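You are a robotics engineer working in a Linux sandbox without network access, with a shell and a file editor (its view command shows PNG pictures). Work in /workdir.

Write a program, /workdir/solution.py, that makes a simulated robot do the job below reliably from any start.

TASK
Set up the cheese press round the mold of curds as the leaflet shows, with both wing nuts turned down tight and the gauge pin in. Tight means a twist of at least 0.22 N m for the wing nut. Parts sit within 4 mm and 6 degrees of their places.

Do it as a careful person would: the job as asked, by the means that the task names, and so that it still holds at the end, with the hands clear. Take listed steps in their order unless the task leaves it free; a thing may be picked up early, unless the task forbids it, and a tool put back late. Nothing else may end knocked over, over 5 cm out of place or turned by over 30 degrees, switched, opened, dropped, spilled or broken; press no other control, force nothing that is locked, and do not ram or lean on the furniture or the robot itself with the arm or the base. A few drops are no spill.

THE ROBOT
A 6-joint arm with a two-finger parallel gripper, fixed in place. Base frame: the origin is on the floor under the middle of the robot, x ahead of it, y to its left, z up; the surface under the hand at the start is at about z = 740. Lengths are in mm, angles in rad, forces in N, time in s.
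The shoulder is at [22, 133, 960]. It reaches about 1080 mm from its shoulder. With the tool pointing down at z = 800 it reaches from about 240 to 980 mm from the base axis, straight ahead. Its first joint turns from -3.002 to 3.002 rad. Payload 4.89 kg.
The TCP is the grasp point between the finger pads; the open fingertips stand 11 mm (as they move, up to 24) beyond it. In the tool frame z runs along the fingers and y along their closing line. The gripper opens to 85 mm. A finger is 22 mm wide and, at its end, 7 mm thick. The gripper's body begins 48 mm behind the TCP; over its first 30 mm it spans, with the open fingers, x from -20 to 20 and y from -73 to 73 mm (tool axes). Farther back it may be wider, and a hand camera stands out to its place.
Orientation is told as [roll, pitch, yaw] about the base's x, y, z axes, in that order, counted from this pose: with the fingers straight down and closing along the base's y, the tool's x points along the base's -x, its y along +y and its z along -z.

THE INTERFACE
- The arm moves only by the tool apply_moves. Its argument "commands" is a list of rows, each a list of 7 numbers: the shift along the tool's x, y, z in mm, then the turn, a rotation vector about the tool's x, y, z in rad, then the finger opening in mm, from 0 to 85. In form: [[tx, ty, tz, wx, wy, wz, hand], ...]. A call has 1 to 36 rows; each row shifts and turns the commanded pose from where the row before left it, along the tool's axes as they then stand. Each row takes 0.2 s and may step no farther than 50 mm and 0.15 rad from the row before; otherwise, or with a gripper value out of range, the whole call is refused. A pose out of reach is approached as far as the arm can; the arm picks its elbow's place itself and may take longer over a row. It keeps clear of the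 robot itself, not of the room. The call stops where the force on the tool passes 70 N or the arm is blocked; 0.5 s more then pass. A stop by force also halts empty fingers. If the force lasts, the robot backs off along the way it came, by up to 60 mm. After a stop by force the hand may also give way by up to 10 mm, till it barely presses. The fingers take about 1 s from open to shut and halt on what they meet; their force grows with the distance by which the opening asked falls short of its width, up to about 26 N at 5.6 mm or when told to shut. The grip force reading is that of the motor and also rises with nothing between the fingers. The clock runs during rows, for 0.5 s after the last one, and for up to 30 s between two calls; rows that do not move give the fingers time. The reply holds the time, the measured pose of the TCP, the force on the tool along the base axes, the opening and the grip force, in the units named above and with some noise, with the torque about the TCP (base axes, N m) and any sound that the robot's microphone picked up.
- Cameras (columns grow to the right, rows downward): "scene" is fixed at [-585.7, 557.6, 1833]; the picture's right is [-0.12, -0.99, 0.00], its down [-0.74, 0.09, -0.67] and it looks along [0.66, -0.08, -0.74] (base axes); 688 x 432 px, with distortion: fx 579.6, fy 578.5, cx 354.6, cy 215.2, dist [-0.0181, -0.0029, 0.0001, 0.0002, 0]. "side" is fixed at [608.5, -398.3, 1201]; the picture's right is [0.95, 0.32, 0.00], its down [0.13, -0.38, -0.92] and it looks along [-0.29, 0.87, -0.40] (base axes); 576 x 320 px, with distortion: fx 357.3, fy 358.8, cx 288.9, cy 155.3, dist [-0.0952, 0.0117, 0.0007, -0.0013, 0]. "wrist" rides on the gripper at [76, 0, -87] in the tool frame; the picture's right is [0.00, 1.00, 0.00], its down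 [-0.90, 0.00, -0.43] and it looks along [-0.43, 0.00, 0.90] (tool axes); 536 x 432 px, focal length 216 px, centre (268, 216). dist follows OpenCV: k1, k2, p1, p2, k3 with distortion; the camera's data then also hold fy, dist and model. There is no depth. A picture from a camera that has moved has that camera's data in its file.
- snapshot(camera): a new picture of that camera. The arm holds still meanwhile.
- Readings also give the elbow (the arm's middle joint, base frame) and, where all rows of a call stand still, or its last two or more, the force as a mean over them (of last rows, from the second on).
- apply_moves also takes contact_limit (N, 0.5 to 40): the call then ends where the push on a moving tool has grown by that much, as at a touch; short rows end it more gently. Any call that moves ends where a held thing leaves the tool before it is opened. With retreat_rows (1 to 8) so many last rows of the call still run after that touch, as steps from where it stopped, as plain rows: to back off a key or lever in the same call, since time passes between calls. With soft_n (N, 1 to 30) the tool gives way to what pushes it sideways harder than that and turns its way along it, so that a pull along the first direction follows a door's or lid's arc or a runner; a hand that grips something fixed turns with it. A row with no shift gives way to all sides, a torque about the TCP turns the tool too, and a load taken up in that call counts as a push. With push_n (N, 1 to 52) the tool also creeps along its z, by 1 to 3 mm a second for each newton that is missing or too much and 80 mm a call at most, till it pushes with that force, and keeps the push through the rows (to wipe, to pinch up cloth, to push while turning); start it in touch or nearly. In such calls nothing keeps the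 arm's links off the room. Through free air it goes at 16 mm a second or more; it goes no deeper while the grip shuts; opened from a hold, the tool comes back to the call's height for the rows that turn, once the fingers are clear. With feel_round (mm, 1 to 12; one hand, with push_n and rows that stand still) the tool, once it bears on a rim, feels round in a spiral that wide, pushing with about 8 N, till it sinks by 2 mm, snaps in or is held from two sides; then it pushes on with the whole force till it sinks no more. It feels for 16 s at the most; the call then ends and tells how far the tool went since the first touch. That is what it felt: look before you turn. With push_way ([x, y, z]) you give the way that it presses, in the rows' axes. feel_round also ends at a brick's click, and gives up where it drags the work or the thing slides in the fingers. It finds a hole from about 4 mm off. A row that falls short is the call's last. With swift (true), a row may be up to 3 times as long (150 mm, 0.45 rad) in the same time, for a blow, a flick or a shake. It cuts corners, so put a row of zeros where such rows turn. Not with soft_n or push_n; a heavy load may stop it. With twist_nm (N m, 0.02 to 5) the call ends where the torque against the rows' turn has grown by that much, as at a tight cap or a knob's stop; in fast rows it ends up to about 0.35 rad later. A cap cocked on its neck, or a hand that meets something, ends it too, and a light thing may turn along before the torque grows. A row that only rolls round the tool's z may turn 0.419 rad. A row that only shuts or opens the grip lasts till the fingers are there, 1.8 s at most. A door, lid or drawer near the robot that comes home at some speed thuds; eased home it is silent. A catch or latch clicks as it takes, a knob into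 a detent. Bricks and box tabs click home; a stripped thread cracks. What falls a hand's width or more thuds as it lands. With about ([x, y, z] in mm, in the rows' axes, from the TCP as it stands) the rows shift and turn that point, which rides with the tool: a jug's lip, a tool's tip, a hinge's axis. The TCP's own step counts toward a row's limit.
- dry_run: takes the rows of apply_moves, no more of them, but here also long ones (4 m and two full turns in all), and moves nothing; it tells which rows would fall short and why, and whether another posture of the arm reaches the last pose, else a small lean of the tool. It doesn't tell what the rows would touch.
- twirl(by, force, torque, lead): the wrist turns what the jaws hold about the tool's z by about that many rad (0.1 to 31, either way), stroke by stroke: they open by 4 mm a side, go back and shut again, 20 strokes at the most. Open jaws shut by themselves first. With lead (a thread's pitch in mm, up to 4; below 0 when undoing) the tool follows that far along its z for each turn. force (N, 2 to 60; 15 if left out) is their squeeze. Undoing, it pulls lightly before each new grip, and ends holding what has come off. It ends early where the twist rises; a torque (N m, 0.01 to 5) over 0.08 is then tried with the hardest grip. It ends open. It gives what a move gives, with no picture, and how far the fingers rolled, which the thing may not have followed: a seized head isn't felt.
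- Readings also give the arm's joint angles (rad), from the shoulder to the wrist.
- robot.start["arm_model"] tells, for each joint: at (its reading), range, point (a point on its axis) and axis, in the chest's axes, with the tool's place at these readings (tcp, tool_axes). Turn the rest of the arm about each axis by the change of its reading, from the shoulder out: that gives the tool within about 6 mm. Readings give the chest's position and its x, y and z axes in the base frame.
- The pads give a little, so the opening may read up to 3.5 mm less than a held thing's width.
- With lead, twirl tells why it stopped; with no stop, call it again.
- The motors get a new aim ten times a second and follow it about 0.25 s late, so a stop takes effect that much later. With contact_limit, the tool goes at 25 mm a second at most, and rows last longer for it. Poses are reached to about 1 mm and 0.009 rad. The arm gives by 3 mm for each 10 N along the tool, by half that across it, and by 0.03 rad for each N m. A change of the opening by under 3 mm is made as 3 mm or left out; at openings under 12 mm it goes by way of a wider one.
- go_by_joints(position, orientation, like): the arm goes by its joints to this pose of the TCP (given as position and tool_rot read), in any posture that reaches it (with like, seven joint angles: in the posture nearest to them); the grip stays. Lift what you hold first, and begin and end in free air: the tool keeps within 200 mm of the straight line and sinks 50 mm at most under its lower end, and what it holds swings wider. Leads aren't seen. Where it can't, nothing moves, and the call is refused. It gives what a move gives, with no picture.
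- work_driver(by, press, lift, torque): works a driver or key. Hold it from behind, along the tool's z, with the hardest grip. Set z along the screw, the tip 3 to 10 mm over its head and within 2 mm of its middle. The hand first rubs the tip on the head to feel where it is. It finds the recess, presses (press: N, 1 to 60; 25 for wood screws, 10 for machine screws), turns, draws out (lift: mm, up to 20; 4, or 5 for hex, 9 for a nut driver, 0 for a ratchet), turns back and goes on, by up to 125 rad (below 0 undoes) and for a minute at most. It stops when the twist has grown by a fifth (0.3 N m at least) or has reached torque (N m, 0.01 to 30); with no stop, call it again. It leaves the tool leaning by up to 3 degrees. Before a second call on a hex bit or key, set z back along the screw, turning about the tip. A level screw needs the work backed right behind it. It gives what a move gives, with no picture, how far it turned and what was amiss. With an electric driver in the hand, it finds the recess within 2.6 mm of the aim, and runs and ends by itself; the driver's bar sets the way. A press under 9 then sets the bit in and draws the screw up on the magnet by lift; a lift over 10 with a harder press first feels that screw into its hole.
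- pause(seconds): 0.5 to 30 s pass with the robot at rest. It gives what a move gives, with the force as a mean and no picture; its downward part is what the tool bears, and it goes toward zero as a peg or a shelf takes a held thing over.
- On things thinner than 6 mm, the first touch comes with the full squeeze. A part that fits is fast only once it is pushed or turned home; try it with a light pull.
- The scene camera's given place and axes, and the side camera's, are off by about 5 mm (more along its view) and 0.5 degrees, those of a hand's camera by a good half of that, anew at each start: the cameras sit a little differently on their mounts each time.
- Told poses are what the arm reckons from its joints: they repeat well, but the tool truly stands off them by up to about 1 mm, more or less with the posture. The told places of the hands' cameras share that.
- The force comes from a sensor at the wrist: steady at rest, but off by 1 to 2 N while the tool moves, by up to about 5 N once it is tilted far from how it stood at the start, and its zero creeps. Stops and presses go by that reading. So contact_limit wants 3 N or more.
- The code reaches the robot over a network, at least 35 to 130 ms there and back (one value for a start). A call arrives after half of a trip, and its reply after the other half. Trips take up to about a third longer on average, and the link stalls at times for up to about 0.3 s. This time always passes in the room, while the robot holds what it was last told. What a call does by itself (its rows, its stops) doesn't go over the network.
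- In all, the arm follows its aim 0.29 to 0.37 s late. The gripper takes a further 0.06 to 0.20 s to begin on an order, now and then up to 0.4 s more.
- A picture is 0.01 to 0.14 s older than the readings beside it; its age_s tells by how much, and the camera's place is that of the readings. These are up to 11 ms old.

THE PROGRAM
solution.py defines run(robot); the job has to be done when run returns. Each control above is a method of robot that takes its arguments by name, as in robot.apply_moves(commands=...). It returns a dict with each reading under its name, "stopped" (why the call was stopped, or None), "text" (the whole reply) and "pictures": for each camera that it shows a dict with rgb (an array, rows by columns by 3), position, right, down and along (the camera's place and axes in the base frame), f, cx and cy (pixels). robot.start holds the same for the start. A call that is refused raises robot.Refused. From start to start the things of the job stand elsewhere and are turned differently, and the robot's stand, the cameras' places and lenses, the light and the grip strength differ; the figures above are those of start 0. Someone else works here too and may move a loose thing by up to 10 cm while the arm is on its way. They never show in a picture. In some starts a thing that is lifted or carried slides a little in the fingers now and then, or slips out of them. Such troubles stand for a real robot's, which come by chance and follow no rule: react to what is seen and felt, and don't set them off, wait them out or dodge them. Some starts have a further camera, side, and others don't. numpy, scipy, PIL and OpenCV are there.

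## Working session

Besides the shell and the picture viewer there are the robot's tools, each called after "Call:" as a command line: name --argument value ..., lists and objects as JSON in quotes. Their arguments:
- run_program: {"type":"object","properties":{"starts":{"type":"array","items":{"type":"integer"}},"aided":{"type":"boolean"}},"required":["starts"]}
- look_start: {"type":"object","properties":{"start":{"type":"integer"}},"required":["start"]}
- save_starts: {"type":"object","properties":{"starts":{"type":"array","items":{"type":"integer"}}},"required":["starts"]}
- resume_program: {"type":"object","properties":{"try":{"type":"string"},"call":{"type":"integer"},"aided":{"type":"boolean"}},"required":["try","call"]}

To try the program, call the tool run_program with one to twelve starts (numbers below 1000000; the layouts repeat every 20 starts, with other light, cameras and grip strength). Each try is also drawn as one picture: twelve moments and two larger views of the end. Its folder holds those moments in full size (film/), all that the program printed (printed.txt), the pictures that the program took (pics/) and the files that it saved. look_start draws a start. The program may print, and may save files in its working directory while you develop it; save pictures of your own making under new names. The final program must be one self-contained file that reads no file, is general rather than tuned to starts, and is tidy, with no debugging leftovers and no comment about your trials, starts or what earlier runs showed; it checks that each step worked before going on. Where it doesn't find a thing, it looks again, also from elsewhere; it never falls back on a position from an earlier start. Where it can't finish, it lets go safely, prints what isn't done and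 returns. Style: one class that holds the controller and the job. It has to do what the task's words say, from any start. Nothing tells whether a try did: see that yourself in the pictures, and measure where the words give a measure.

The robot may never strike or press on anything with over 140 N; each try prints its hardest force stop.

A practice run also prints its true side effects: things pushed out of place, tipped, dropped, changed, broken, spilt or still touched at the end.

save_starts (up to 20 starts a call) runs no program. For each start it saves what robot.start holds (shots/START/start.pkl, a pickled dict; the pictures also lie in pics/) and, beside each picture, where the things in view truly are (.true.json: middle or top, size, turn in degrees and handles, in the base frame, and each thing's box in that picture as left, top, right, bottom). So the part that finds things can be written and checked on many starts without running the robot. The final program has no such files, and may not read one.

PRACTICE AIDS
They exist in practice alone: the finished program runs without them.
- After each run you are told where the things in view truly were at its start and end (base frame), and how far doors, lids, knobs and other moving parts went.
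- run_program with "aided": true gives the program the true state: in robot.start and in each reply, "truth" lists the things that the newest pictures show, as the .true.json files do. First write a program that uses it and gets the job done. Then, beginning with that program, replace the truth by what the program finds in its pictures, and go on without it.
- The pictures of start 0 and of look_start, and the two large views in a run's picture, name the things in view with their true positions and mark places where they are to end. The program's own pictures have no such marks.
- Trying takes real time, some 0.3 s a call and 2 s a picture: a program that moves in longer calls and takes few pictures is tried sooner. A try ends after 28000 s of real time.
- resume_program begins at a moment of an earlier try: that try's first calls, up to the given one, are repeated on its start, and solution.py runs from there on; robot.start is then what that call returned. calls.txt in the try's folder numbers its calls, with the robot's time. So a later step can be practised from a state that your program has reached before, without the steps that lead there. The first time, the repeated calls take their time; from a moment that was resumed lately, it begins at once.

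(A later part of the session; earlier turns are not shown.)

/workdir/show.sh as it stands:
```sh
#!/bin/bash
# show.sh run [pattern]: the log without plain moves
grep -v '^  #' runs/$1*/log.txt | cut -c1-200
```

```bash
cd /workdir; grep -n -B7 -A6 "left the tool" runs/030_start34/log.txt | sed 's/apply //; s/F=.*w=/w=/' | cut -c1-190 | head -24; for r in 48 47; do ./show.sh 030_start$r | grep 'stroke\|turn_down\|FAILED\|pin' | grep -v 'scan\|study\|take\|reach\|aim\|survey' | awk '!/stroke/ || $6>25' | cut -c1-150; done
```

```text
247-  #185 R1066 snap wrist
248-  #186 R1074 n=11 {'contact_limit': 5.0} t=362 p=[145.5 632.8 803.3] r=[ 0.3  0.2 80.1] w=66.4 g=0 j6=-0.17  
249-  #187 R1077 n=2  t=363 p=[145.3 632.8 801. ] r=[ 0.3  0.2 80.1] w=66.4 g=0 j6=-0.17  
250-  #188 R1079 n=1  t=364 p=[145.3 632.8 801. ] r=[ 0.3  0.2 79.4] w=66.4 g=0 j6=-0.16  
251-  #189 R1083 n=7 {'contact_limit': 4.0} t=366 p=[144.4 632.7 793.3] r=[ 0.3  0.1 79.4] w=66.4 g=0 j6=-0.16  
252-#189 reach 23.93 21.00 False [-0.6   0.06 -0.73]
253-  #190 R1096 n=1  t=368 p=[144.4 632.6 793.5] r=[ 0.3  0.1 79.4] w=53.2 g=29 j6=-0.16  
254:  #191 R1104 n=3 {'contact_limit': 15.0} t=370 p=[145.  632.6 820.3] r=[ 0.2  0.  79.4] w=45.6 g=0 j6=-0.16 stopped in row 3: the held thing left the tool; the commanded pose is now the 
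255-#191 pick FAILED[the pusher doesn't come along] pusher z [-0. -0. -1.] seen 0.61 w 54 45.60 grip [-0.08 -0.   21.96]
256-#191 take FAILED[the pusher doesn't come along] pusher 0 0.00
257-#191 advance FAILED[the pusher doesn't come along] pusher 369.60 1104.06 74.18
258-  #192 R1106 n=1  t=370 p=[145.  632.6 820.4] r=[ 0.2  0.1 79.4] w=51.6 g=0 j6=-0.16  
259-  #193 R1111 n=7 {'contact_limit': 10.0} t=373 p=[145.  632.4 851. ] r=[ 0.2  0.  79.4] w=51.6 g=0 j6=-0.16  
260-#193 recover ?
--
438-  #319 R1868 n=2  t=582 p=[674.6 310.1 797.5] r=[ 0.1  0.4 26.6] w=28.8 g=0 j6=-0.19  
439-  #320 R1873 n=7 {'contact_limit': 4.0} t=585 p=[674.4 309.5 791.2] r=[ 0.1  0.4 26.6] w=28.8 g=0 j6=-0.19  
440-#320 reach 13.69 13.00 False [ 0.39 -0.14  0.78]
441-  #321 R1883 n=1  t=586 p=[674.4 309.6 791.2] r=[ 0.1  0.4 26.6] w=17.6 g=28 j6=-0.19  
442-  #322 R1893 n=3 {'contact_limit': 15.0} t=588 p=[674.3 309.8 820.6] r=[ 0.1  0.4 26.6] w=17.6 g=28 j6=-0.19  
443-#322 pick spring z [-0. -0. -1.] seen 0.61 w 17 17.60 grip [ 0.4  -0.   22.57]
444-#322 take spring 0 0.00
445:  #323 R1906 n=11  t=591 p=[ 570.4  464.2 1019.1] r=[-0.4  0.  30. ] w=7.6 g=0 j6=0.02 stopped in row 11: the held thing left the tool; the commanded pose is now the measured one {'heard
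446:#323 aim FAILED[stopped in row 11: the held thing left the tool; the commanded pose is now the measured one] spring 0.00 [ 0.  0. -1.]
#309 pick FAILED[the spring is no longer where it was] spring z [ 0.  0. -1.] seen 0.02 w 17 28.50 grip ?
#309 advance FAILED[the spring is no longer where it was] spring 541.30 1879.99 67.18
#488 turn_down True False err[-0.5 -0.7 -1.1] T0
#517 tap FAILED[stopped in row 1: the held thing left the tool; the commanded pose is now the measured one] [389. 764.] 7.14 -1.86 None
#517 lower FAILED[stopped in row 1: the held thing left the tool; the commanded pose is now the measured one] nut 0 ?
#517 advance FAILED[stopped in row 1: the held thing left the tool; the commanded pose is now the measured one] nut 914.80 3539.57 86.43
#572 turn_down True False err[-0.6  0.3 -1.1] T0
#581 turn_down True False err[-0.6  0.3 -1.3] T0
#581 advance pin 1042.50 4244.74 93.68
#587 stroke -1.30 3.14 0.03 25.17 False
#589 turn_down True False err[ 0.7 -0.3 -0.4] T0
#589 advance pin 1065.70 4377.40 93.89
#594 stroke -0.22 3.12 0.04 28.09 False
#596 stroke -0.24 3.14 0.11 31.23 True
#598 turn_down True False err[-0.6  0.3 -0.6] T0
#598 advance pin 1086.60 4498.57 94.16
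#602 stroke -1.29 3.14 0.13 28.30 True
#604 stroke -1.30 3.14 0.25 31.44 True
#606 turn_down True False err[ 0.7 -0.3 -0.6] T0
#606 advance pin 1110.70 4644.24 94.46
#622 stroke -0.24 1.18 1.02 32.41 True
#624 turn_down True True err[-0.6  0.3 -0.8] T0
#624 advance pin 1133.70 4854.11 94.83
#634 stroke -1.31 0.54 0.97 31.98 True
#636 turn_down True True err[ 0.7 -0.3 -0.7] T0
#636 advance pin 1151.10 4987.36 95.16
#642 find pin 0.68 80.64 [636.   345.93 825.11] axis 1.00 err[ 0.  -0.1 33.1] T0 True
#649 pick pin z [-0.  0. -1.] seen 0.49 w 18 17.90 grip [-0.22  0.   18.4 ]
#655 lower pin 0 -0.02
#661 check pin 0.64 0.54 [ 1.17  0.46 -0.86] [  0.33  -0.08 179.99] err[-0.4 -0.2 33.1] T0
#661 advance pin 1191.20 5202.48 98.29
#507 turn_down True False err[-0.2 -0.3 -1. ] T0
#763 find FAILED[the nut is nowhere to be seen] nut ? ? ? axis ? ? False
#763 advance FAILED[the nut is nowhere to be seen] nut 1649.80 5749.55 341.42
#869 turn_down True False err[ 0.3 -0.2 -1. ] T0
#876 stroke -2.00 3.14 0.03 25.12 False
#878 turn_down True False err[-0.1 -0.4 -0.3] T0
#878 advance pin 1892.30 6908.60 365.99
#884 stroke -1.24 3.15 0.04 25.14 False
#886 turn_down True False err[ 0.3 -0.2 -0.3] T0
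#886 advance pin 1914.20 7032.60 366.24
#890 stroke -2.00 3.14 0.05 28.26 False
#892 stroke -2.00 3.14 0.15 31.40 True
#894 turn_down True False err[-0.1 -0.4 -0.5] T0
#894 advance pin 1937.00 7164.61 366.57
#898 stroke -1.24 3.13 0.17 28.27 True
#900 stroke -1.24 3.14 0.20 31.41 True
#902 turn_down True False err[ 0.3 -0.2 -0.5] T0
#902 advance pin 1959.10 7283.53 366.86
#918 stroke -2.02 1.14 1.43 32.54 True
#920 turn_down True True err[-0.1 -0.4 -0.8] T0
#920 advance pin 1985.60 7474.68 367.28
#931 stroke -1.25 0.55 0.99 31.96 True
#933 turn_down True True err[ 0.3 -0.2 -0.6] T0
#933 advance pin 2003.50 7588.32 367.70
#939 find pin 0.68 80.17 [636.51 134.53 825.21] axis 1.00 err[ 0.5  0.5 33.2] T0 True
#947 pick pin z [-0.  0. -1.] seen 0.42 w 18 17.60 grip [-0.09  0.   18.9 ]
#954 lower pin 0 -0.13
#960 check pin 0.53 0.43 [-0.27  1.66 -0.53] [ -1.69   0.9  180.  ] err[-0.3 -0.4 33.2] T0
#960 advance pin 2049.10 7747.36 370.81
```

```bash
cd /workdir; grep -h -o "{'heard.*" runs/030*/log.txt | cut -c1-100; ./show.sh 030_start47 | grep 'nut\|tap' | grep -v 'stroke\|shows\|study_slot' | sed -n '1,200p' | awk '/scan/{printf "%s%s%s ",$1,$3,$4; if ($4 !~ /\]/) printf "%s ",$5; next} {print}' | sed -n '/find nut/,$p' | cut -c1-900 | head -30; ./show.sh 030_start48 | sed -n '/^#488/,/^#560/p' | grep -v 'shows\|study_slot\|take' | cut -c1-150
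```

```text
{'heard': 'thud'}
{'heard': 'thud'}
#432 find nut 0.47 40.50 [516.43 157.35 749.28] axis 0.00 err[ 0.4  0.3 -0.7] T89 True
#442 pick nut z [ 0.07  0.07 -1.  ] seen 0.56 w 15 16.80 grip [-7.25 -2.5  17.32]
#447 lay_aside nut [549.98 201.3  752.21] False
#453[433.-61.] #459 find nut 0.50 48.83 [553.22 199.13 760.24] axis -0.00 err[ 0.2 -0.9  0.2] T90 True
#468 pick nut z [ 0.  0. -1.] seen 0.42 w 42 41.70 grip [ 3.08 -0.   15.14]
#468 take nut 0 1.27
#470 study_grip nut False 0.44 0.51 [-0.81  0.03  0.01] [-1.23 -0.    1.47] [-0.41  5.43  0.37]
#476 study_grip nut False 0.44 0.48 [-1.07 -0.2  -0.02] [-1.02 -0.08  0.79] [-0.41  5.61  0.57]
#476 aim nut 0.00 [0.82 0.57 0.01]
#480 tap [519.5 423.4] 10 -3 (4.44 [ 0.12 -0.02])
#484 tap [522. 420.] 8.44 -0.56 (1.56 [ 0.78 -0.57])
#484 lower nut 0 1.56
#490 check nut 0.52 0.25 [-0.88 -0.38 -0.09] [ 94.64  -0.88 182.5 ] err[-0.2 -0.3 -0.3] T0
#507 advance nut 950.30 3696.30 101.76
#523[428.-66.] #529[-449.138.] #535[-141.4.] #541[484.131.] #547[-439.-156.] #553[473. -133.] #559[-525.76.] #565[-305.-184.] #571[486.71.] #577[-479.138.] #583[-475.-165.] #589[-405.9.] #595[-525.13.] #608[432.-63.] #630[432.-63.] #646[-449.138.] #658 find nut 0.45 36.05 [730.44 146.18 748.25] axis -0.56 err[-0.6  0.2  0.2] T126 True
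#662 push_clear nut True [ 0.71 -0.71  0.  ]
#668[467.-64.] #684[446.-61.] #690[-449.138.] #696[484.131.] #702[473. -133.] #708[-436.-171.] #714[-525.76.] #720[483.74.] #726[-469.-174.] #732[-302.-187.] #738[-479.138.] #744[-525.13.] #751[531.-7.] #757[-530.139.] #763[531.47.] #763 find FAILED[the nut is nowhere to be seen] nut ? ? ? axis ? ? False
#763 take FAILED[the nut is nowhere to be seen] nut 0 ?
#763 advance FAILED[the nut is nowhere to be seen] nut 1649.80 5749.55 341.42
#781[443.-57.] #787[-141.7.] #799 find nut 0.44 34.80 [748.08 134.35 747.59] axis -0.55 err[ 1.1  0.4 -0.4] T126 True
#809 pick nut z [ 0.  0. -1.] seen 0.44 w 42 42.10 grip [10.01  0.05 15.08]
#814 lay_aside nut [719.68 229.61 752.21] False
#820 find nut 0.51 50.60 [719.97 230.74 760.48] axis -0.00 err[-0.  -0.3 -0.5] T90 True
#830 pick nut z [ 0.  0. -1.] seen 0.48 w 42 41.70 grip [ 4.36  0.   14.06]
#830 take nut 0 1.26
#832 study_grip nut False 0.45 0.47 [ 0.49 -0.13  0.02] [-0.93 -0.04  2.16] [-0.26  0.74  0.18]
#838 study_grip nut False 0.47 0.49 [ 0.41 -0.15  0.01] [-0.71 -0.02  1.81] [-0.29  1.8   0.3 ]
#838 aim nut 0.00 [0.76 0.65 0.  ]
#842 tap [385.97 555.91] 10 -3 (3.49 [0.3  0.04])
#846 tap [389. 552.] 7.49 -1.51 (0.58 [-0.59  0.77])
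#488 turn_down True False err[-0.5 -0.7 -1.1] T0
#488 advance nut 863.30 3359.97 83.21
#494 find nut 0.55 58.04 [710.58 361.46 760.06] axis 0.00 err[-0.4  0.5  0.1] T90 True
#501 reach 2.72 0.60 True [ 0.01 -0.01 -1.33]
#503 pick nut z [ 0. -0. -1.] seen 0.52 w 42 40.60 grip [ 3.57  0.   14.32]
#505 study_grip nut False 0.52 0.56 [ 0.35 -0.09  0.01] [ 0.33 -0.06  0.89] [ 0.39 -1.09 -0.82]
#509 follow_base 0.63 False
#511 study_grip nut False 0.54 0.56 [ 0.21 -0.07  0.01] [-0.9  -0.07  1.62] [-0.26 -1.47  0.37]
#511 aim nut 0.00 [0.74 0.67 0.  ]
#515 tap [385.52 766.95] 10 -3 (3.14 [-0.03 -0.06])
#517 tap FAILED[stopped in row 1: the held thing left the tool; the commanded pose is now the measured one] [389. 764.] 7.14 -1.86 None
#517 lower FAILED[stopped in row 1: the held thing left the tool; the commanded pose is now the measured one] nut 0 ?
#517 advance FAILED[stopped in row 1: the held thing left the tool; the commanded pose is now the measured one] nut 914.80 3539.57 86.43
#519 recover ?
#525 scan [-98.   1.] ()
#531 find nut 0.52 54.68 [251.97 725.93 762.61] axis 1.00 err[-1.  -1.1  0.6] T0 True
#536 reach 10.12 8.00 False [-0.16  0.   -0.32]
#538 pick nut z [-0.  0. -1.] seen 0.59 w 42 41.90 grip [ 0.02  0.   19.99]
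#540 study_grip nut False 0.53 0.54 [ 0.1  -0.16  0.02] [-1.24 -0.08  2.06] [ 0.12  2.24 -0.2 ]
#540 aim nut 0.00 [-0. -0. -1.]
#545 tap [396.73 769.55] 10 -3 (3.96 [0.04 0.13])
#549 tap [399. 773.] 7.96 -1.04 (0.87 [-0.07  0.5 ])
#549 lower nut 0 0.87
#555 check nut 0.54 0.22 [-0.75 -0.18 -0.36] [-95.64  -0.5  182.5 ] err[-0.6 -0.7 -0.4] T0
#560 stroke -0.06 2.97 0.01 2.97 False
```

```bash
cd /workdir; ls; wc -l src/*.py
```

```text
__pycache__
build.py
cal.py
ck
collect.py
core.py
dev.py
devlib.py
geo.py
mock.py
mont.py
o1.py
o10.py
o11.py
o12.py
o13.py
o14.py
o15.py
o16.py
o17.py
o18.py
o19.py
o2.py
o20.py
o21.py
o22.py
o3.py
o4.py
o5.py
o6.py
o7.py
o8.py
o9.py
off.py
ortho.py
p1.py
p2.py
pics
runs
rv.py
shots
show.sh
solution.py
src
start0
sub.py
sv.sh
t1.py
t2.py
t3.py
t4.py
t5.py
t6.py
t7.py
t8.py
tdev.py
tool_list.py
tq.py
viz.py
  206 src/1_geometry.py
  157 src/2_parts.py
  339 src/3_vision.py
   57 src/4_arm.py
  232 src/5_control.py
  211 src/6_search.py
  332 src/7_hands.py
  116 src/8_job.py
 1650 total
```

```bash
cd /workdir; cat src/7_hands.py
```

```text
    # ------------------------------------------------------------------------ taking things

    def grasps(self, thing, pinches):
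        """The free ways to take a thing by these pinches, best first."""
        everything, found = np.vstack([self.obstacles(thing), self.mat_edge()]), []
        points = everything[np.linalg.norm(everything - thing.pose[:3, 3], axis=1) < 260]
        small = thing.kind in SMALL
        for way, twist in product(pinches, np.radians(np.arange(-180, 180, 15)) if small else [0]):
            frame = thing.pose @ way.frame @ pose(axes=turn(twist * Y))
            slope = np.arcsin(np.clip(frame[2, 1], -1, 1))
            skew = np.clip(slope, -0.33, 0.33) if thing.kind == "nut" and way.direct else 0.0
            axes = turn(skew * unit(np.cross(Z, frame[:3, 1]))) @ frame[:3, :3]
            lean = angle_between(axes[:, 2], -Z)
            lying_nut = thing.kind == "nut" and way.direct and thing.pose[2, 2] < 0.5
            if lean > (0.14 if lying_nut else 0.85) or small and abs(slope - skew) > 0.45:
                continue
            if lying_nut:
                axes = swing(axes[:, 2], -Z) @ axes
            for aside, play in product((0, 4, -4, 7, -7) if small else [0], (12, 7)):
                beyond = way.depth + way.width / 2 * abs(np.sin(skew))
                tool = pose(frame[:3, 3] - axes @ (aside, 0, fingertip(way.width) - beyond), axes)
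                openings = (way.width, way.width + play)
                short = max(0, 0.6 - min(self.headroom(tool, w) for w in openings)) / np.cos(lean)
                if short > way.depth - way.least:
                    continue
                tool = tool @ pose(-short * Z)
                gap = min(self.clearance(tool @ pose(-back * Z), openings[1], points) for back in (0, 20))
                if gap > 1.0:
                    cost = (lean + 0.7 * abs(twist) * way.direct + 0.25 * max(0, 3 - way.depth + short)
                            + 0.2 * max(0, 6 - gap) + 0.03 * max(0, 18 - gap) + 0.008 * aside ** 2 + 0.15 * (play < 12)
                            + 0.02 * abs(way.frame[0, 3]) * (thing.kind in BARS)
                            + 0.05 * angle_between(-axes[:, 0], tool[:3, 3] * (1, 1, 0))
                            + sum(abs((tool - other) * (20, 20, 20, 1)).max() < 5 for other in self.failed))
                    found.append(SimpleNamespace(tool=tool, width=way.width, opening=openings[1], cost=cost))
        for grasp in sorted(found, key=lambda grasp: grasp.cost):
            before = grasp.tool @ pose(-STANDOFF * Z)
            if (self.clearance(before, grasp.opening, points) > 1.0
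                    and all(self.arm_is_free(self.posture(tool), everything) for tool in (grasp.tool, before))):
                yield grasp

    def pick(self, thing, grasp):
        """Takes a thing, after a last look at it, and lifts it a little."""
        self.failed.append(grasp.tool)
        self.opening = grasp.opening
        self.travel(grasp.tool @ pose(-STANDOFF * Z))
        views = self.among([self.view()], thing.pose[:3, 3], thing)
        frame = fit(thing.part, thing.pose, views, (2, 2, 0.1, 0.01, 0.01, 0.03))
        if agreement(thing.part, frame, views) < 0.25 or flat_distance(frame[:3, 3], thing.pose[:3, 3]) > 3:
            raise Setback(f"the {thing.kind} is no longer where it was")
        goal, thing.pose = frame @ inverse(thing.pose) @ grasp.tool, frame
        self.reach(goal, grasp)
        self.set_fingers(grasp.width - 9)
        if not -3.6 < self.reading["grip_width"] - grasp.width < 2.5:
            raise Setback(f"the {thing.kind} is not properly between the fingers")
        tool = self.tool()
        squared = pose(tool[:3, 3], swing(tool[:3, 1], goal[:3, 1]) @ tool[:3, :3])
        self.held, self.grip, self.width = thing, inverse(squared) @ frame, self.reading["grip_width"]
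        self.grip[1, 3] = (inverse(goal) @ frame)[1, 3]
        if self.feel(30 * Z, 10.0, 15.0):
            if self.holding():
                self.glide(tool)
                self.let_go()
            raise Setback(f"the {thing.kind} doesn't come along")
        self.failed.pop()

    def reach(self, goal, grasp):
        """Brings the open fingers gently round a thing; where they have to go low, they feel for the floor."""
        room, shut = self.headroom(grasp.tool, grasp.opening), self.headroom(grasp.tool, grasp.width)
        low = shut < 1.5
        if not self.feel(carry(goal, -9 * Z) - self.tool()[:3, 3], 3.0, 5.0):
            self.align(goal @ pose(-7 * Z))
            touched = self.feel(7 * goal[:3, 2]) or low and self.feel(-(room + 3) * Z)
            if (goal[:3, 3] - self.tool()[:3, 3]) @ goal[:3, 2] < 2.5:
                if touched or low:
                    self.shift((room - shut + 0.5) * Z)
                return
        raise Setback("something is in the way of the fingers")

    def take(self, step):
        """Gets a step's part into the fingers, in a grip from which it can be put in its place."""
        for _ in range(4):
            thing = self.find(step.kind)
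            pinches, slot = PINCHES[thing.kind], self.slot(step)
            failures = sum(flat_distance(tool[:3, 3], thing.pose[:3, 3]) < 20 for tool in self.failed)
            if failures % 3 == 2 and self.push_clear(thing):
                continue
            for grasp in islice(self.grasps(thing, [way for way in pinches if way.direct]), 16):
                if self.placings(thing, inverse(grasp.tool) @ thing.pose, grasp.width, slot):
                    return self.pick(thing, grasp)
            grasp = next(self.grasps(thing, pinches), None)
            if grasp:
                self.pick(thing, grasp)
                self.lay_aside()
            elif not self.push_clear(thing):
                break
        raise Setback(f"no grip on the {step.kind} would do")

    def push_clear(self, thing):
        """Pushes a small thing that lies in a tight spot into the open; tells whether there was a way to."""
        place, points, own = thing.pose[:3, 3], self.obstacles(thing), carry(thing.pose, thing.part.skin)
        room = cKDTree(np.vstack([points, self.mat_edge()])[:, :2])
        ways = sorted(ROUND, key=lambda way: -room.query(place[:2] + 35 * way[:2])[0])
        for way, side in product(ways[:12] * (thing.kind in SMALL), (1, -1)):
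            behind_it = place + (((own - place) @ way).min() - 16) * way
            tools = [pose(behind_it + along * way, tool_axes(heading(side * way))) for along in range(0, 41, 8)]
            start = shifted(tools[0], (2 - min(self.headroom(tool, 12) for tool in tools)) * Z)
            if (start[2, 3] - fingertip(12) < own[:, 2].max() - 3
                    and self.floor(own + 35 * way).max() <= self.floor(place[None])[0]
                    and all(self.clearance(shifted(start, along * way), 12, points) > 3 for along in (0, 20, 40))
                    and self.arm_is_free(self.posture(start), points)):
                self.opening = 12.0
                self.travel(shifted(start, 30 * Z))
                if not self.feel(-30 * Z, 2.0):
                    self.feel(40 * way, 2.0)
                    thing.pose = shifted(thing.pose, 35 * way)
                self.shift(30 * Z)
                self.failed.append(pose(place))
                return True
        return False

    def let_go(self, play=12.0, back=35.0):
        """Opens the fingers and draws them back."""
        thing, tool = self.held, self.tool()
        thing.pose = tool @ self.grip
        self.held = self.grip = None
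        self.set_fingers(self.width + play)
        self.shift(-back * tool[:3, 2], 12.0)

    def lay_aside(self):
        """Lays the held thing on a free spot of the mat, where it is easy to take again."""
        thing, points = self.held, self.obstacles()
        axes = DOWN @ self.grip[:3, :3]
        axis = axes[:, 2]
        upright = (abs(axis[2]) if thing.kind in REVERSIBLE else axis[2]) > 0.6 or thing.kind not in SMALL
        tilt = rotvec(swing(axis, Z * np.sign(axis[2]) if upright else axis * (1, 1, 0) + 0.01 * X))
        axes = turn(tilt / max(1, np.linalg.norm(tilt))) @ axes
        margin = min(thing.part.radius + 25, 140)
        spots = chart(self.mat.pose, (420 - margin, 160 - margin), 20.0).cells.reshape(-1, 3)
        room = cKDTree(points[:, :2]).query(spots[:, :2])[0] - thing.part.radius
        merit = np.minimum(room, 70) - 0.03 * np.linalg.norm(spots - self.tool()[:3, 3], axis=1)
        for spot, swerve in product(spots[np.argsort(-merit)[:30]], (0, 0.8, -0.8, 1.6, -1.6, 2.4, -2.4, 3.1)):
            front = (axes @ inverse(self.grip)[:3, :3])[:, 0] if upright else -axes[:, 2]
            laid = pose(spot, turn((heading(-spot) - heading(front) + swerve) * Z) @ axes)
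            tool = shifted(laid, (spot[2] - carry(laid, thing.part.skin)[:, 2].min()) * Z) @ inverse(self.grip)
            over = shifted(tool, (10 + max(0, -self.headroom(tool, self.width))) * Z)
            if (self.clearance(tool, self.width + 12, points, self.grip) > 8
                    and self.arm_is_free(self.posture(tool), points) and self.way_to(over)):
                self.travel(over)
                self.feel(-16 * Z)
                self.shift(Z)
                return self.let_go()
        raise Setback(f"no free spot for the {thing.kind}")

    # ------------------------------------------------------------------------ putting things in place

    def slot(self, step):
        """Where a step's part is to sit: as near the middle as the things that guide it allow."""
        guides = self.known(step.guide)
        if step.guide == "rod":
            guides = [make_thing("rod", self.base.pose @ pose((x, 0, ROD_TOP)))
                      for x in ([step.x] if step.x else [-ROD_X, ROD_X])]
        ideal = self.base.pose @ pose((step.x, 0, step.height))
        off = (np.mean([guide.pose[:3, 3] for guide in guides], axis=0) - ideal[:3, 3]) * (1, 1, 0)
        off -= unit(off) * min(0.5, np.linalg.norm(off))
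        return SimpleNamespace(pose=shifted(ideal, off), drop=step.drop, guides=guides)

    def placings(self, thing, grip, width, slot):
        """Tool poses that bring a thing in this grip down to a slot, best first.

        Each comes with how far above its seat the thing has to be let go. A level tool has its
        camera below or beside it, which keeps the wrist on the robot's side of the press.
        """
        points, found = self.obstacles(thing), []
        spins = (0, np.pi) if thing.kind in BARS else np.radians(np.arange(0, 360, 15))
        flips = (0, np.pi) if thing.kind in REVERSIBLE else (0,)
        for spin, flip in product(spins, flips):
            tool = slot.pose @ pose(axes=turn(spin * Z) @ turn(flip * X)) @ inverse(grip)
            joints = self.posture(tool) if tool[2, 2] < 0.25 and tool[2, 0] < 0.85 else None
            if joints is None or self.posture(shifted(tool, (slot.drop + HOVER) * Z)) is None:
                continue
            for short in np.r_[0, 1.5, 3:slot.drop - 22:3]:
                raised = shifted(tool, short * Z)
                gap = min(self.clearance(raised, w, points) for w in (width, width + 12))
                if gap > 0.8 and self.arm_is_free(arm_joints(self.arm, raised, joints), points):
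                    cost = (0.03 * short + 0.05 * max(0, 10 - gap) + angle_between(tool[:3, 2], -Z)
                            + 0.1 * np.abs(joints - self.joints()).max() + np.cos(joints[4]) ** 2)
                    found.append(SimpleNamespace(tool=tool, short=short, cost=cost))
                    break
        return sorted(found, key=lambda placing: placing.cost)

    def study_grip(self, view):
        """How the held thing sits in the fingers, and whether it has slid there."""
        part = PLAIN_SPRING if self.held.kind == "spring" else self.held.part
        frame, views, axes = view.tool @ self.grip, [behind(view, [], 1)], view.tool[:3, :3]
        kept = fit(part, frame, views, (1.0, 0.3, 0.1, 0.01, 0.01, 0.01), axes)
        shifts, rough = grid(12, 1.0)[:, [0, 2, 1]] @ axes.T, []
        for angle in np.arange(-0.5, 0.51, 0.1):
            swung = view.tool @ pose(axes=turn(angle * Y)) @ self.grip
            swung = shifted(swung, (frame - swung)[:3, 3] * (self.held.kind in SMALL))
            scores = sweep(part, swung, views, shifts, 1.3) - 0.004 * np.linalg.norm(shifts, axis=1)
            rough.append((scores.max() - 0.15 * abs(angle), shifted(swung, shifts[scores.argmax()])))
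        slid = fit(part, max(rough, key=lambda item: item[0])[1], views, (3, 0.3, 3, 0.01, 0.1, 0.01), axes)
        has_slid = agreement(part, slid, views) > agreement(part, kept, views) + 0.12
        return inverse(view.tool) @ (slid if has_slid else kept), has_slid

    def study_slot(self, slot, view):
        """Corrects a slot by the edges that are to guide the held thing, as seen from above."""
        was, now = [guide.pose[:3, 3] for guide in slot.guides], []
        for guide in slot.guides:
            views = self.among([view], guide.pose[:3, 3], self.base, guide)
            frame = fit(guide.part, guide.pose, views, (1, 1, 0.05, 1e-3, 1e-3, 0.003))
            trusted = view.tool[2, 2] < -0.7 and agreement(guide.part, frame, views) > 0.3
            now.append((frame if trusted else guide.pose)[:3, 3])
        spin = heading(now[-1] - now[0]) - heading(was[-1] - was[0]) if len(now) > 1 else 0.0
        slot.pose = nudged(slot.pose, np.r_[np.mean(now, 0) - np.mean(was, 0), 0, 0, spin])

    def shows_press(self, view):
        """Whether a view shows the base and all that is on it where they were."""
        stack = [self.base] + [thing for thing in self.things if thing.step]
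        return sum(evidence(thing.part, thing.pose, self.among([view], thing.pose[:3, 3], thing))
                   for thing in stack) > 0

    def aim(self, step):
        """Carries the held thing over its slot; returns that slot and the placing that fits what is seen."""
        thing, followed = self.held, False
        for _ in range(4):
            slot = self.slot(step)
            placing = next(iter(self.placings(thing, self.grip, self.width, slot)), None)
            if placing is None:
                break
            own = inverse(slot.pose) @ placing.tool @ self.grip
            hover = shifted(placing.tool, (slot.drop + HOVER) * Z + 32 * placing.tool[:3, 1] * (thing.kind in BARS))
            over_rods = self.base.pose[2, 3] + ROD_TOP + 15 - carry(hover @ self.grip, thing.part.skin)[:, 2].min()
            for lift in (over_rods, 0) if over_rods > 15 else (0,):
                self.travel(shifted(hover, lift * Z))
                view = self.view()
                grip, has_slid = self.study_grip(view)
                if has_slid:
                    self.grip = grip
                    break
                if not followed and not self.shows_press(view):
                    self.follow_base()
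                    followed = True
                    break
            else:
                self.study_slot(slot, view)
                self.grip, placing.tool = grip, slot.pose @ own @ inverse(grip)
                return slot, placing
        raise Setback(f"the {thing.kind} can't be brought to its place")

    def tap(self, seated, start, end):
        """Comes down over a pose, from one height above it toward another, till it touches.

        Returns the height that is left, and the way that the touch has pushed the hand aside.
        """
        rise = seated[2, 3] + start - self.tool()[2, 3]
        if rise > 1:
            self.shift(rise * Z)
        self.align(shifted(seated, start * Z))
        tool, force, depths = self.tool(), self.force(), [1]
        while depths[-1] < start - end - 0.5:
            depths.append(depths[-1] + (2 if 8 < depths[-1] < start - end - 8 else 1))
        self.send([shifted(tool, -depth * Z) for depth in depths], contact_limit=4.0)
        aside = (self.tool() - tool)[:3, 3] + 0.15 * (self.force() - force)
        return self.tool()[2, 3] - seated[2, 3], aside[:2]

    def lower(self, slot, placing):
        """Feels the held thing's way down to its seat, by taps at the likeliest places."""
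        kind, seated = self.held.kind, placing.tool
        rim, end = slot.drop, placing.short or -1.5
        enough = max(placing.short + min(2, rim / 2), rim - SHOULDER - 4)       # from there it slides home by itself
        self.align(shifted(seated, (rim + 12) * Z))
        if kind == "nut":       # it sinks so little that the rod's tip has to be felt first
            rim = self.tap(shifted(seated, 4.5 * seated[:3, 1]), rim + 6, rim - 7)[0]
            end, enough = rim - 5, rim - 2
        spins = np.array([-1, 0, 1] if kind in BARS else [0])
        taps = np.vstack([grid(3.3, 1.0) + (*(seated[:2, 3].round() - seated[:2, 3]), spin) for spin in spins])
        holes = np.vstack([grid(3.6, 0.5) + spin * Z for spin in np.unique(np.r_[spins, spins / 2])])
        apart = holes - taps[:, None]
        misses = (np.linalg.norm(apart[..., :2], axis=2) + 0.8 * abs(apart[..., 2])) / (1.7 if kind == "spring" else 1)
        chances = np.exp(-0.5 * ((holes / (1.3, 1.3, 0.7)) ** 2).sum(1))
        start, tried, patience = rim + 4, [], 5
        while len(tried) < 24 and patience:
            best = (np.exp(-(misses / 0.9) ** 2) @ chances).argmax()
            tool = nudged(seated, np.r_[taps[best, :2], 0, 0, 0, taps[best, 2] * SMALLEST[5]])
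            left, aside = self.tap(tool, start, end)
            if left <= enough or not self.holding():
                return
            tried.append((left, tool))
            chances *= 1 - 0.95 * np.exp(-(misses[best] / 1.0) ** 4)
            if np.linalg.norm(aside) > 0.45:
                chances *= np.where(apart[best, :, :2] @ aside > 0, 1, 0.7 if kind in BARS else 0.3)
            if rim - left > min(slot.drop / 4, 4):
                chances *= np.where(misses[best] < 1.7, 1, 0.02)
            patience -= patience < 5 or rim - left > min(slot.drop / 4, 4) or slot.drop < 4
            start = rim + 4 if kind == "spring" else min(left + 4, rim + 4)
        if patience == 5:
            raise Setback(f"the {kind} doesn't go in")
        self.tap(min(tried, key=lambda item: item[0])[1], start, end)

    def check(self, thing, slot):
        """Looks whether a thing that was let go has come to rest in its slot."""
        place = slot.pose[:3, 3]
        views = self.among(self.look_at(place, ((0, 55), (0, -55))), place, thing)
        if not views:
            raise Setback(f"the {thing.kind} can't be looked at")
        spins = np.arange(0, np.pi, 0.26) if thing.kind == "nut" else [0]
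        seat = pose(place, levelled(thing.pose)[:3, :3])
        fits = [fit(thing.part, seat @ pose(axes=turn(spin * Z)), views, (1.5, 1.5, 0.7, 0.02, 0.02, 0.3))
                for spin in spins]
        caught = [fit(thing.part, shifted(seat, z * Z), views, (2, 2, 2, 0.1, 0.1, 0.3))
                  for z in np.arange(6, slot.drop + 4, 4.0)]
        scores = [agreement(thing.part, frame, views) for frame in fits] + [
            agreement(thing.part, frame, views) - 0.1 for frame in caught]
        thing.pose = (fits + caught)[np.argmax(scores)]
        off = thing.pose[:3, 3] - place
        if max(scores) < 0.3 or np.hypot(*off[:2]) > 3 or abs(off[2]) > 3:
            raise Setback(f"the {thing.kind} is not in its place")
        thing.pose = levelled(shifted(thing.pose, -off[2] * Z))

    def install(self, step):
        """Does one of the leaflet's steps."""
        self.take(step)
        thing = self.held
        slot, placing = self.aim(step)
        self.lower(slot, placing)
        self.let_go()
        self.check(thing, slot)
        thing.step, thing.turned = step, 0.0
        if thing.kind == "nut":
            self.turn_down(thing)
```

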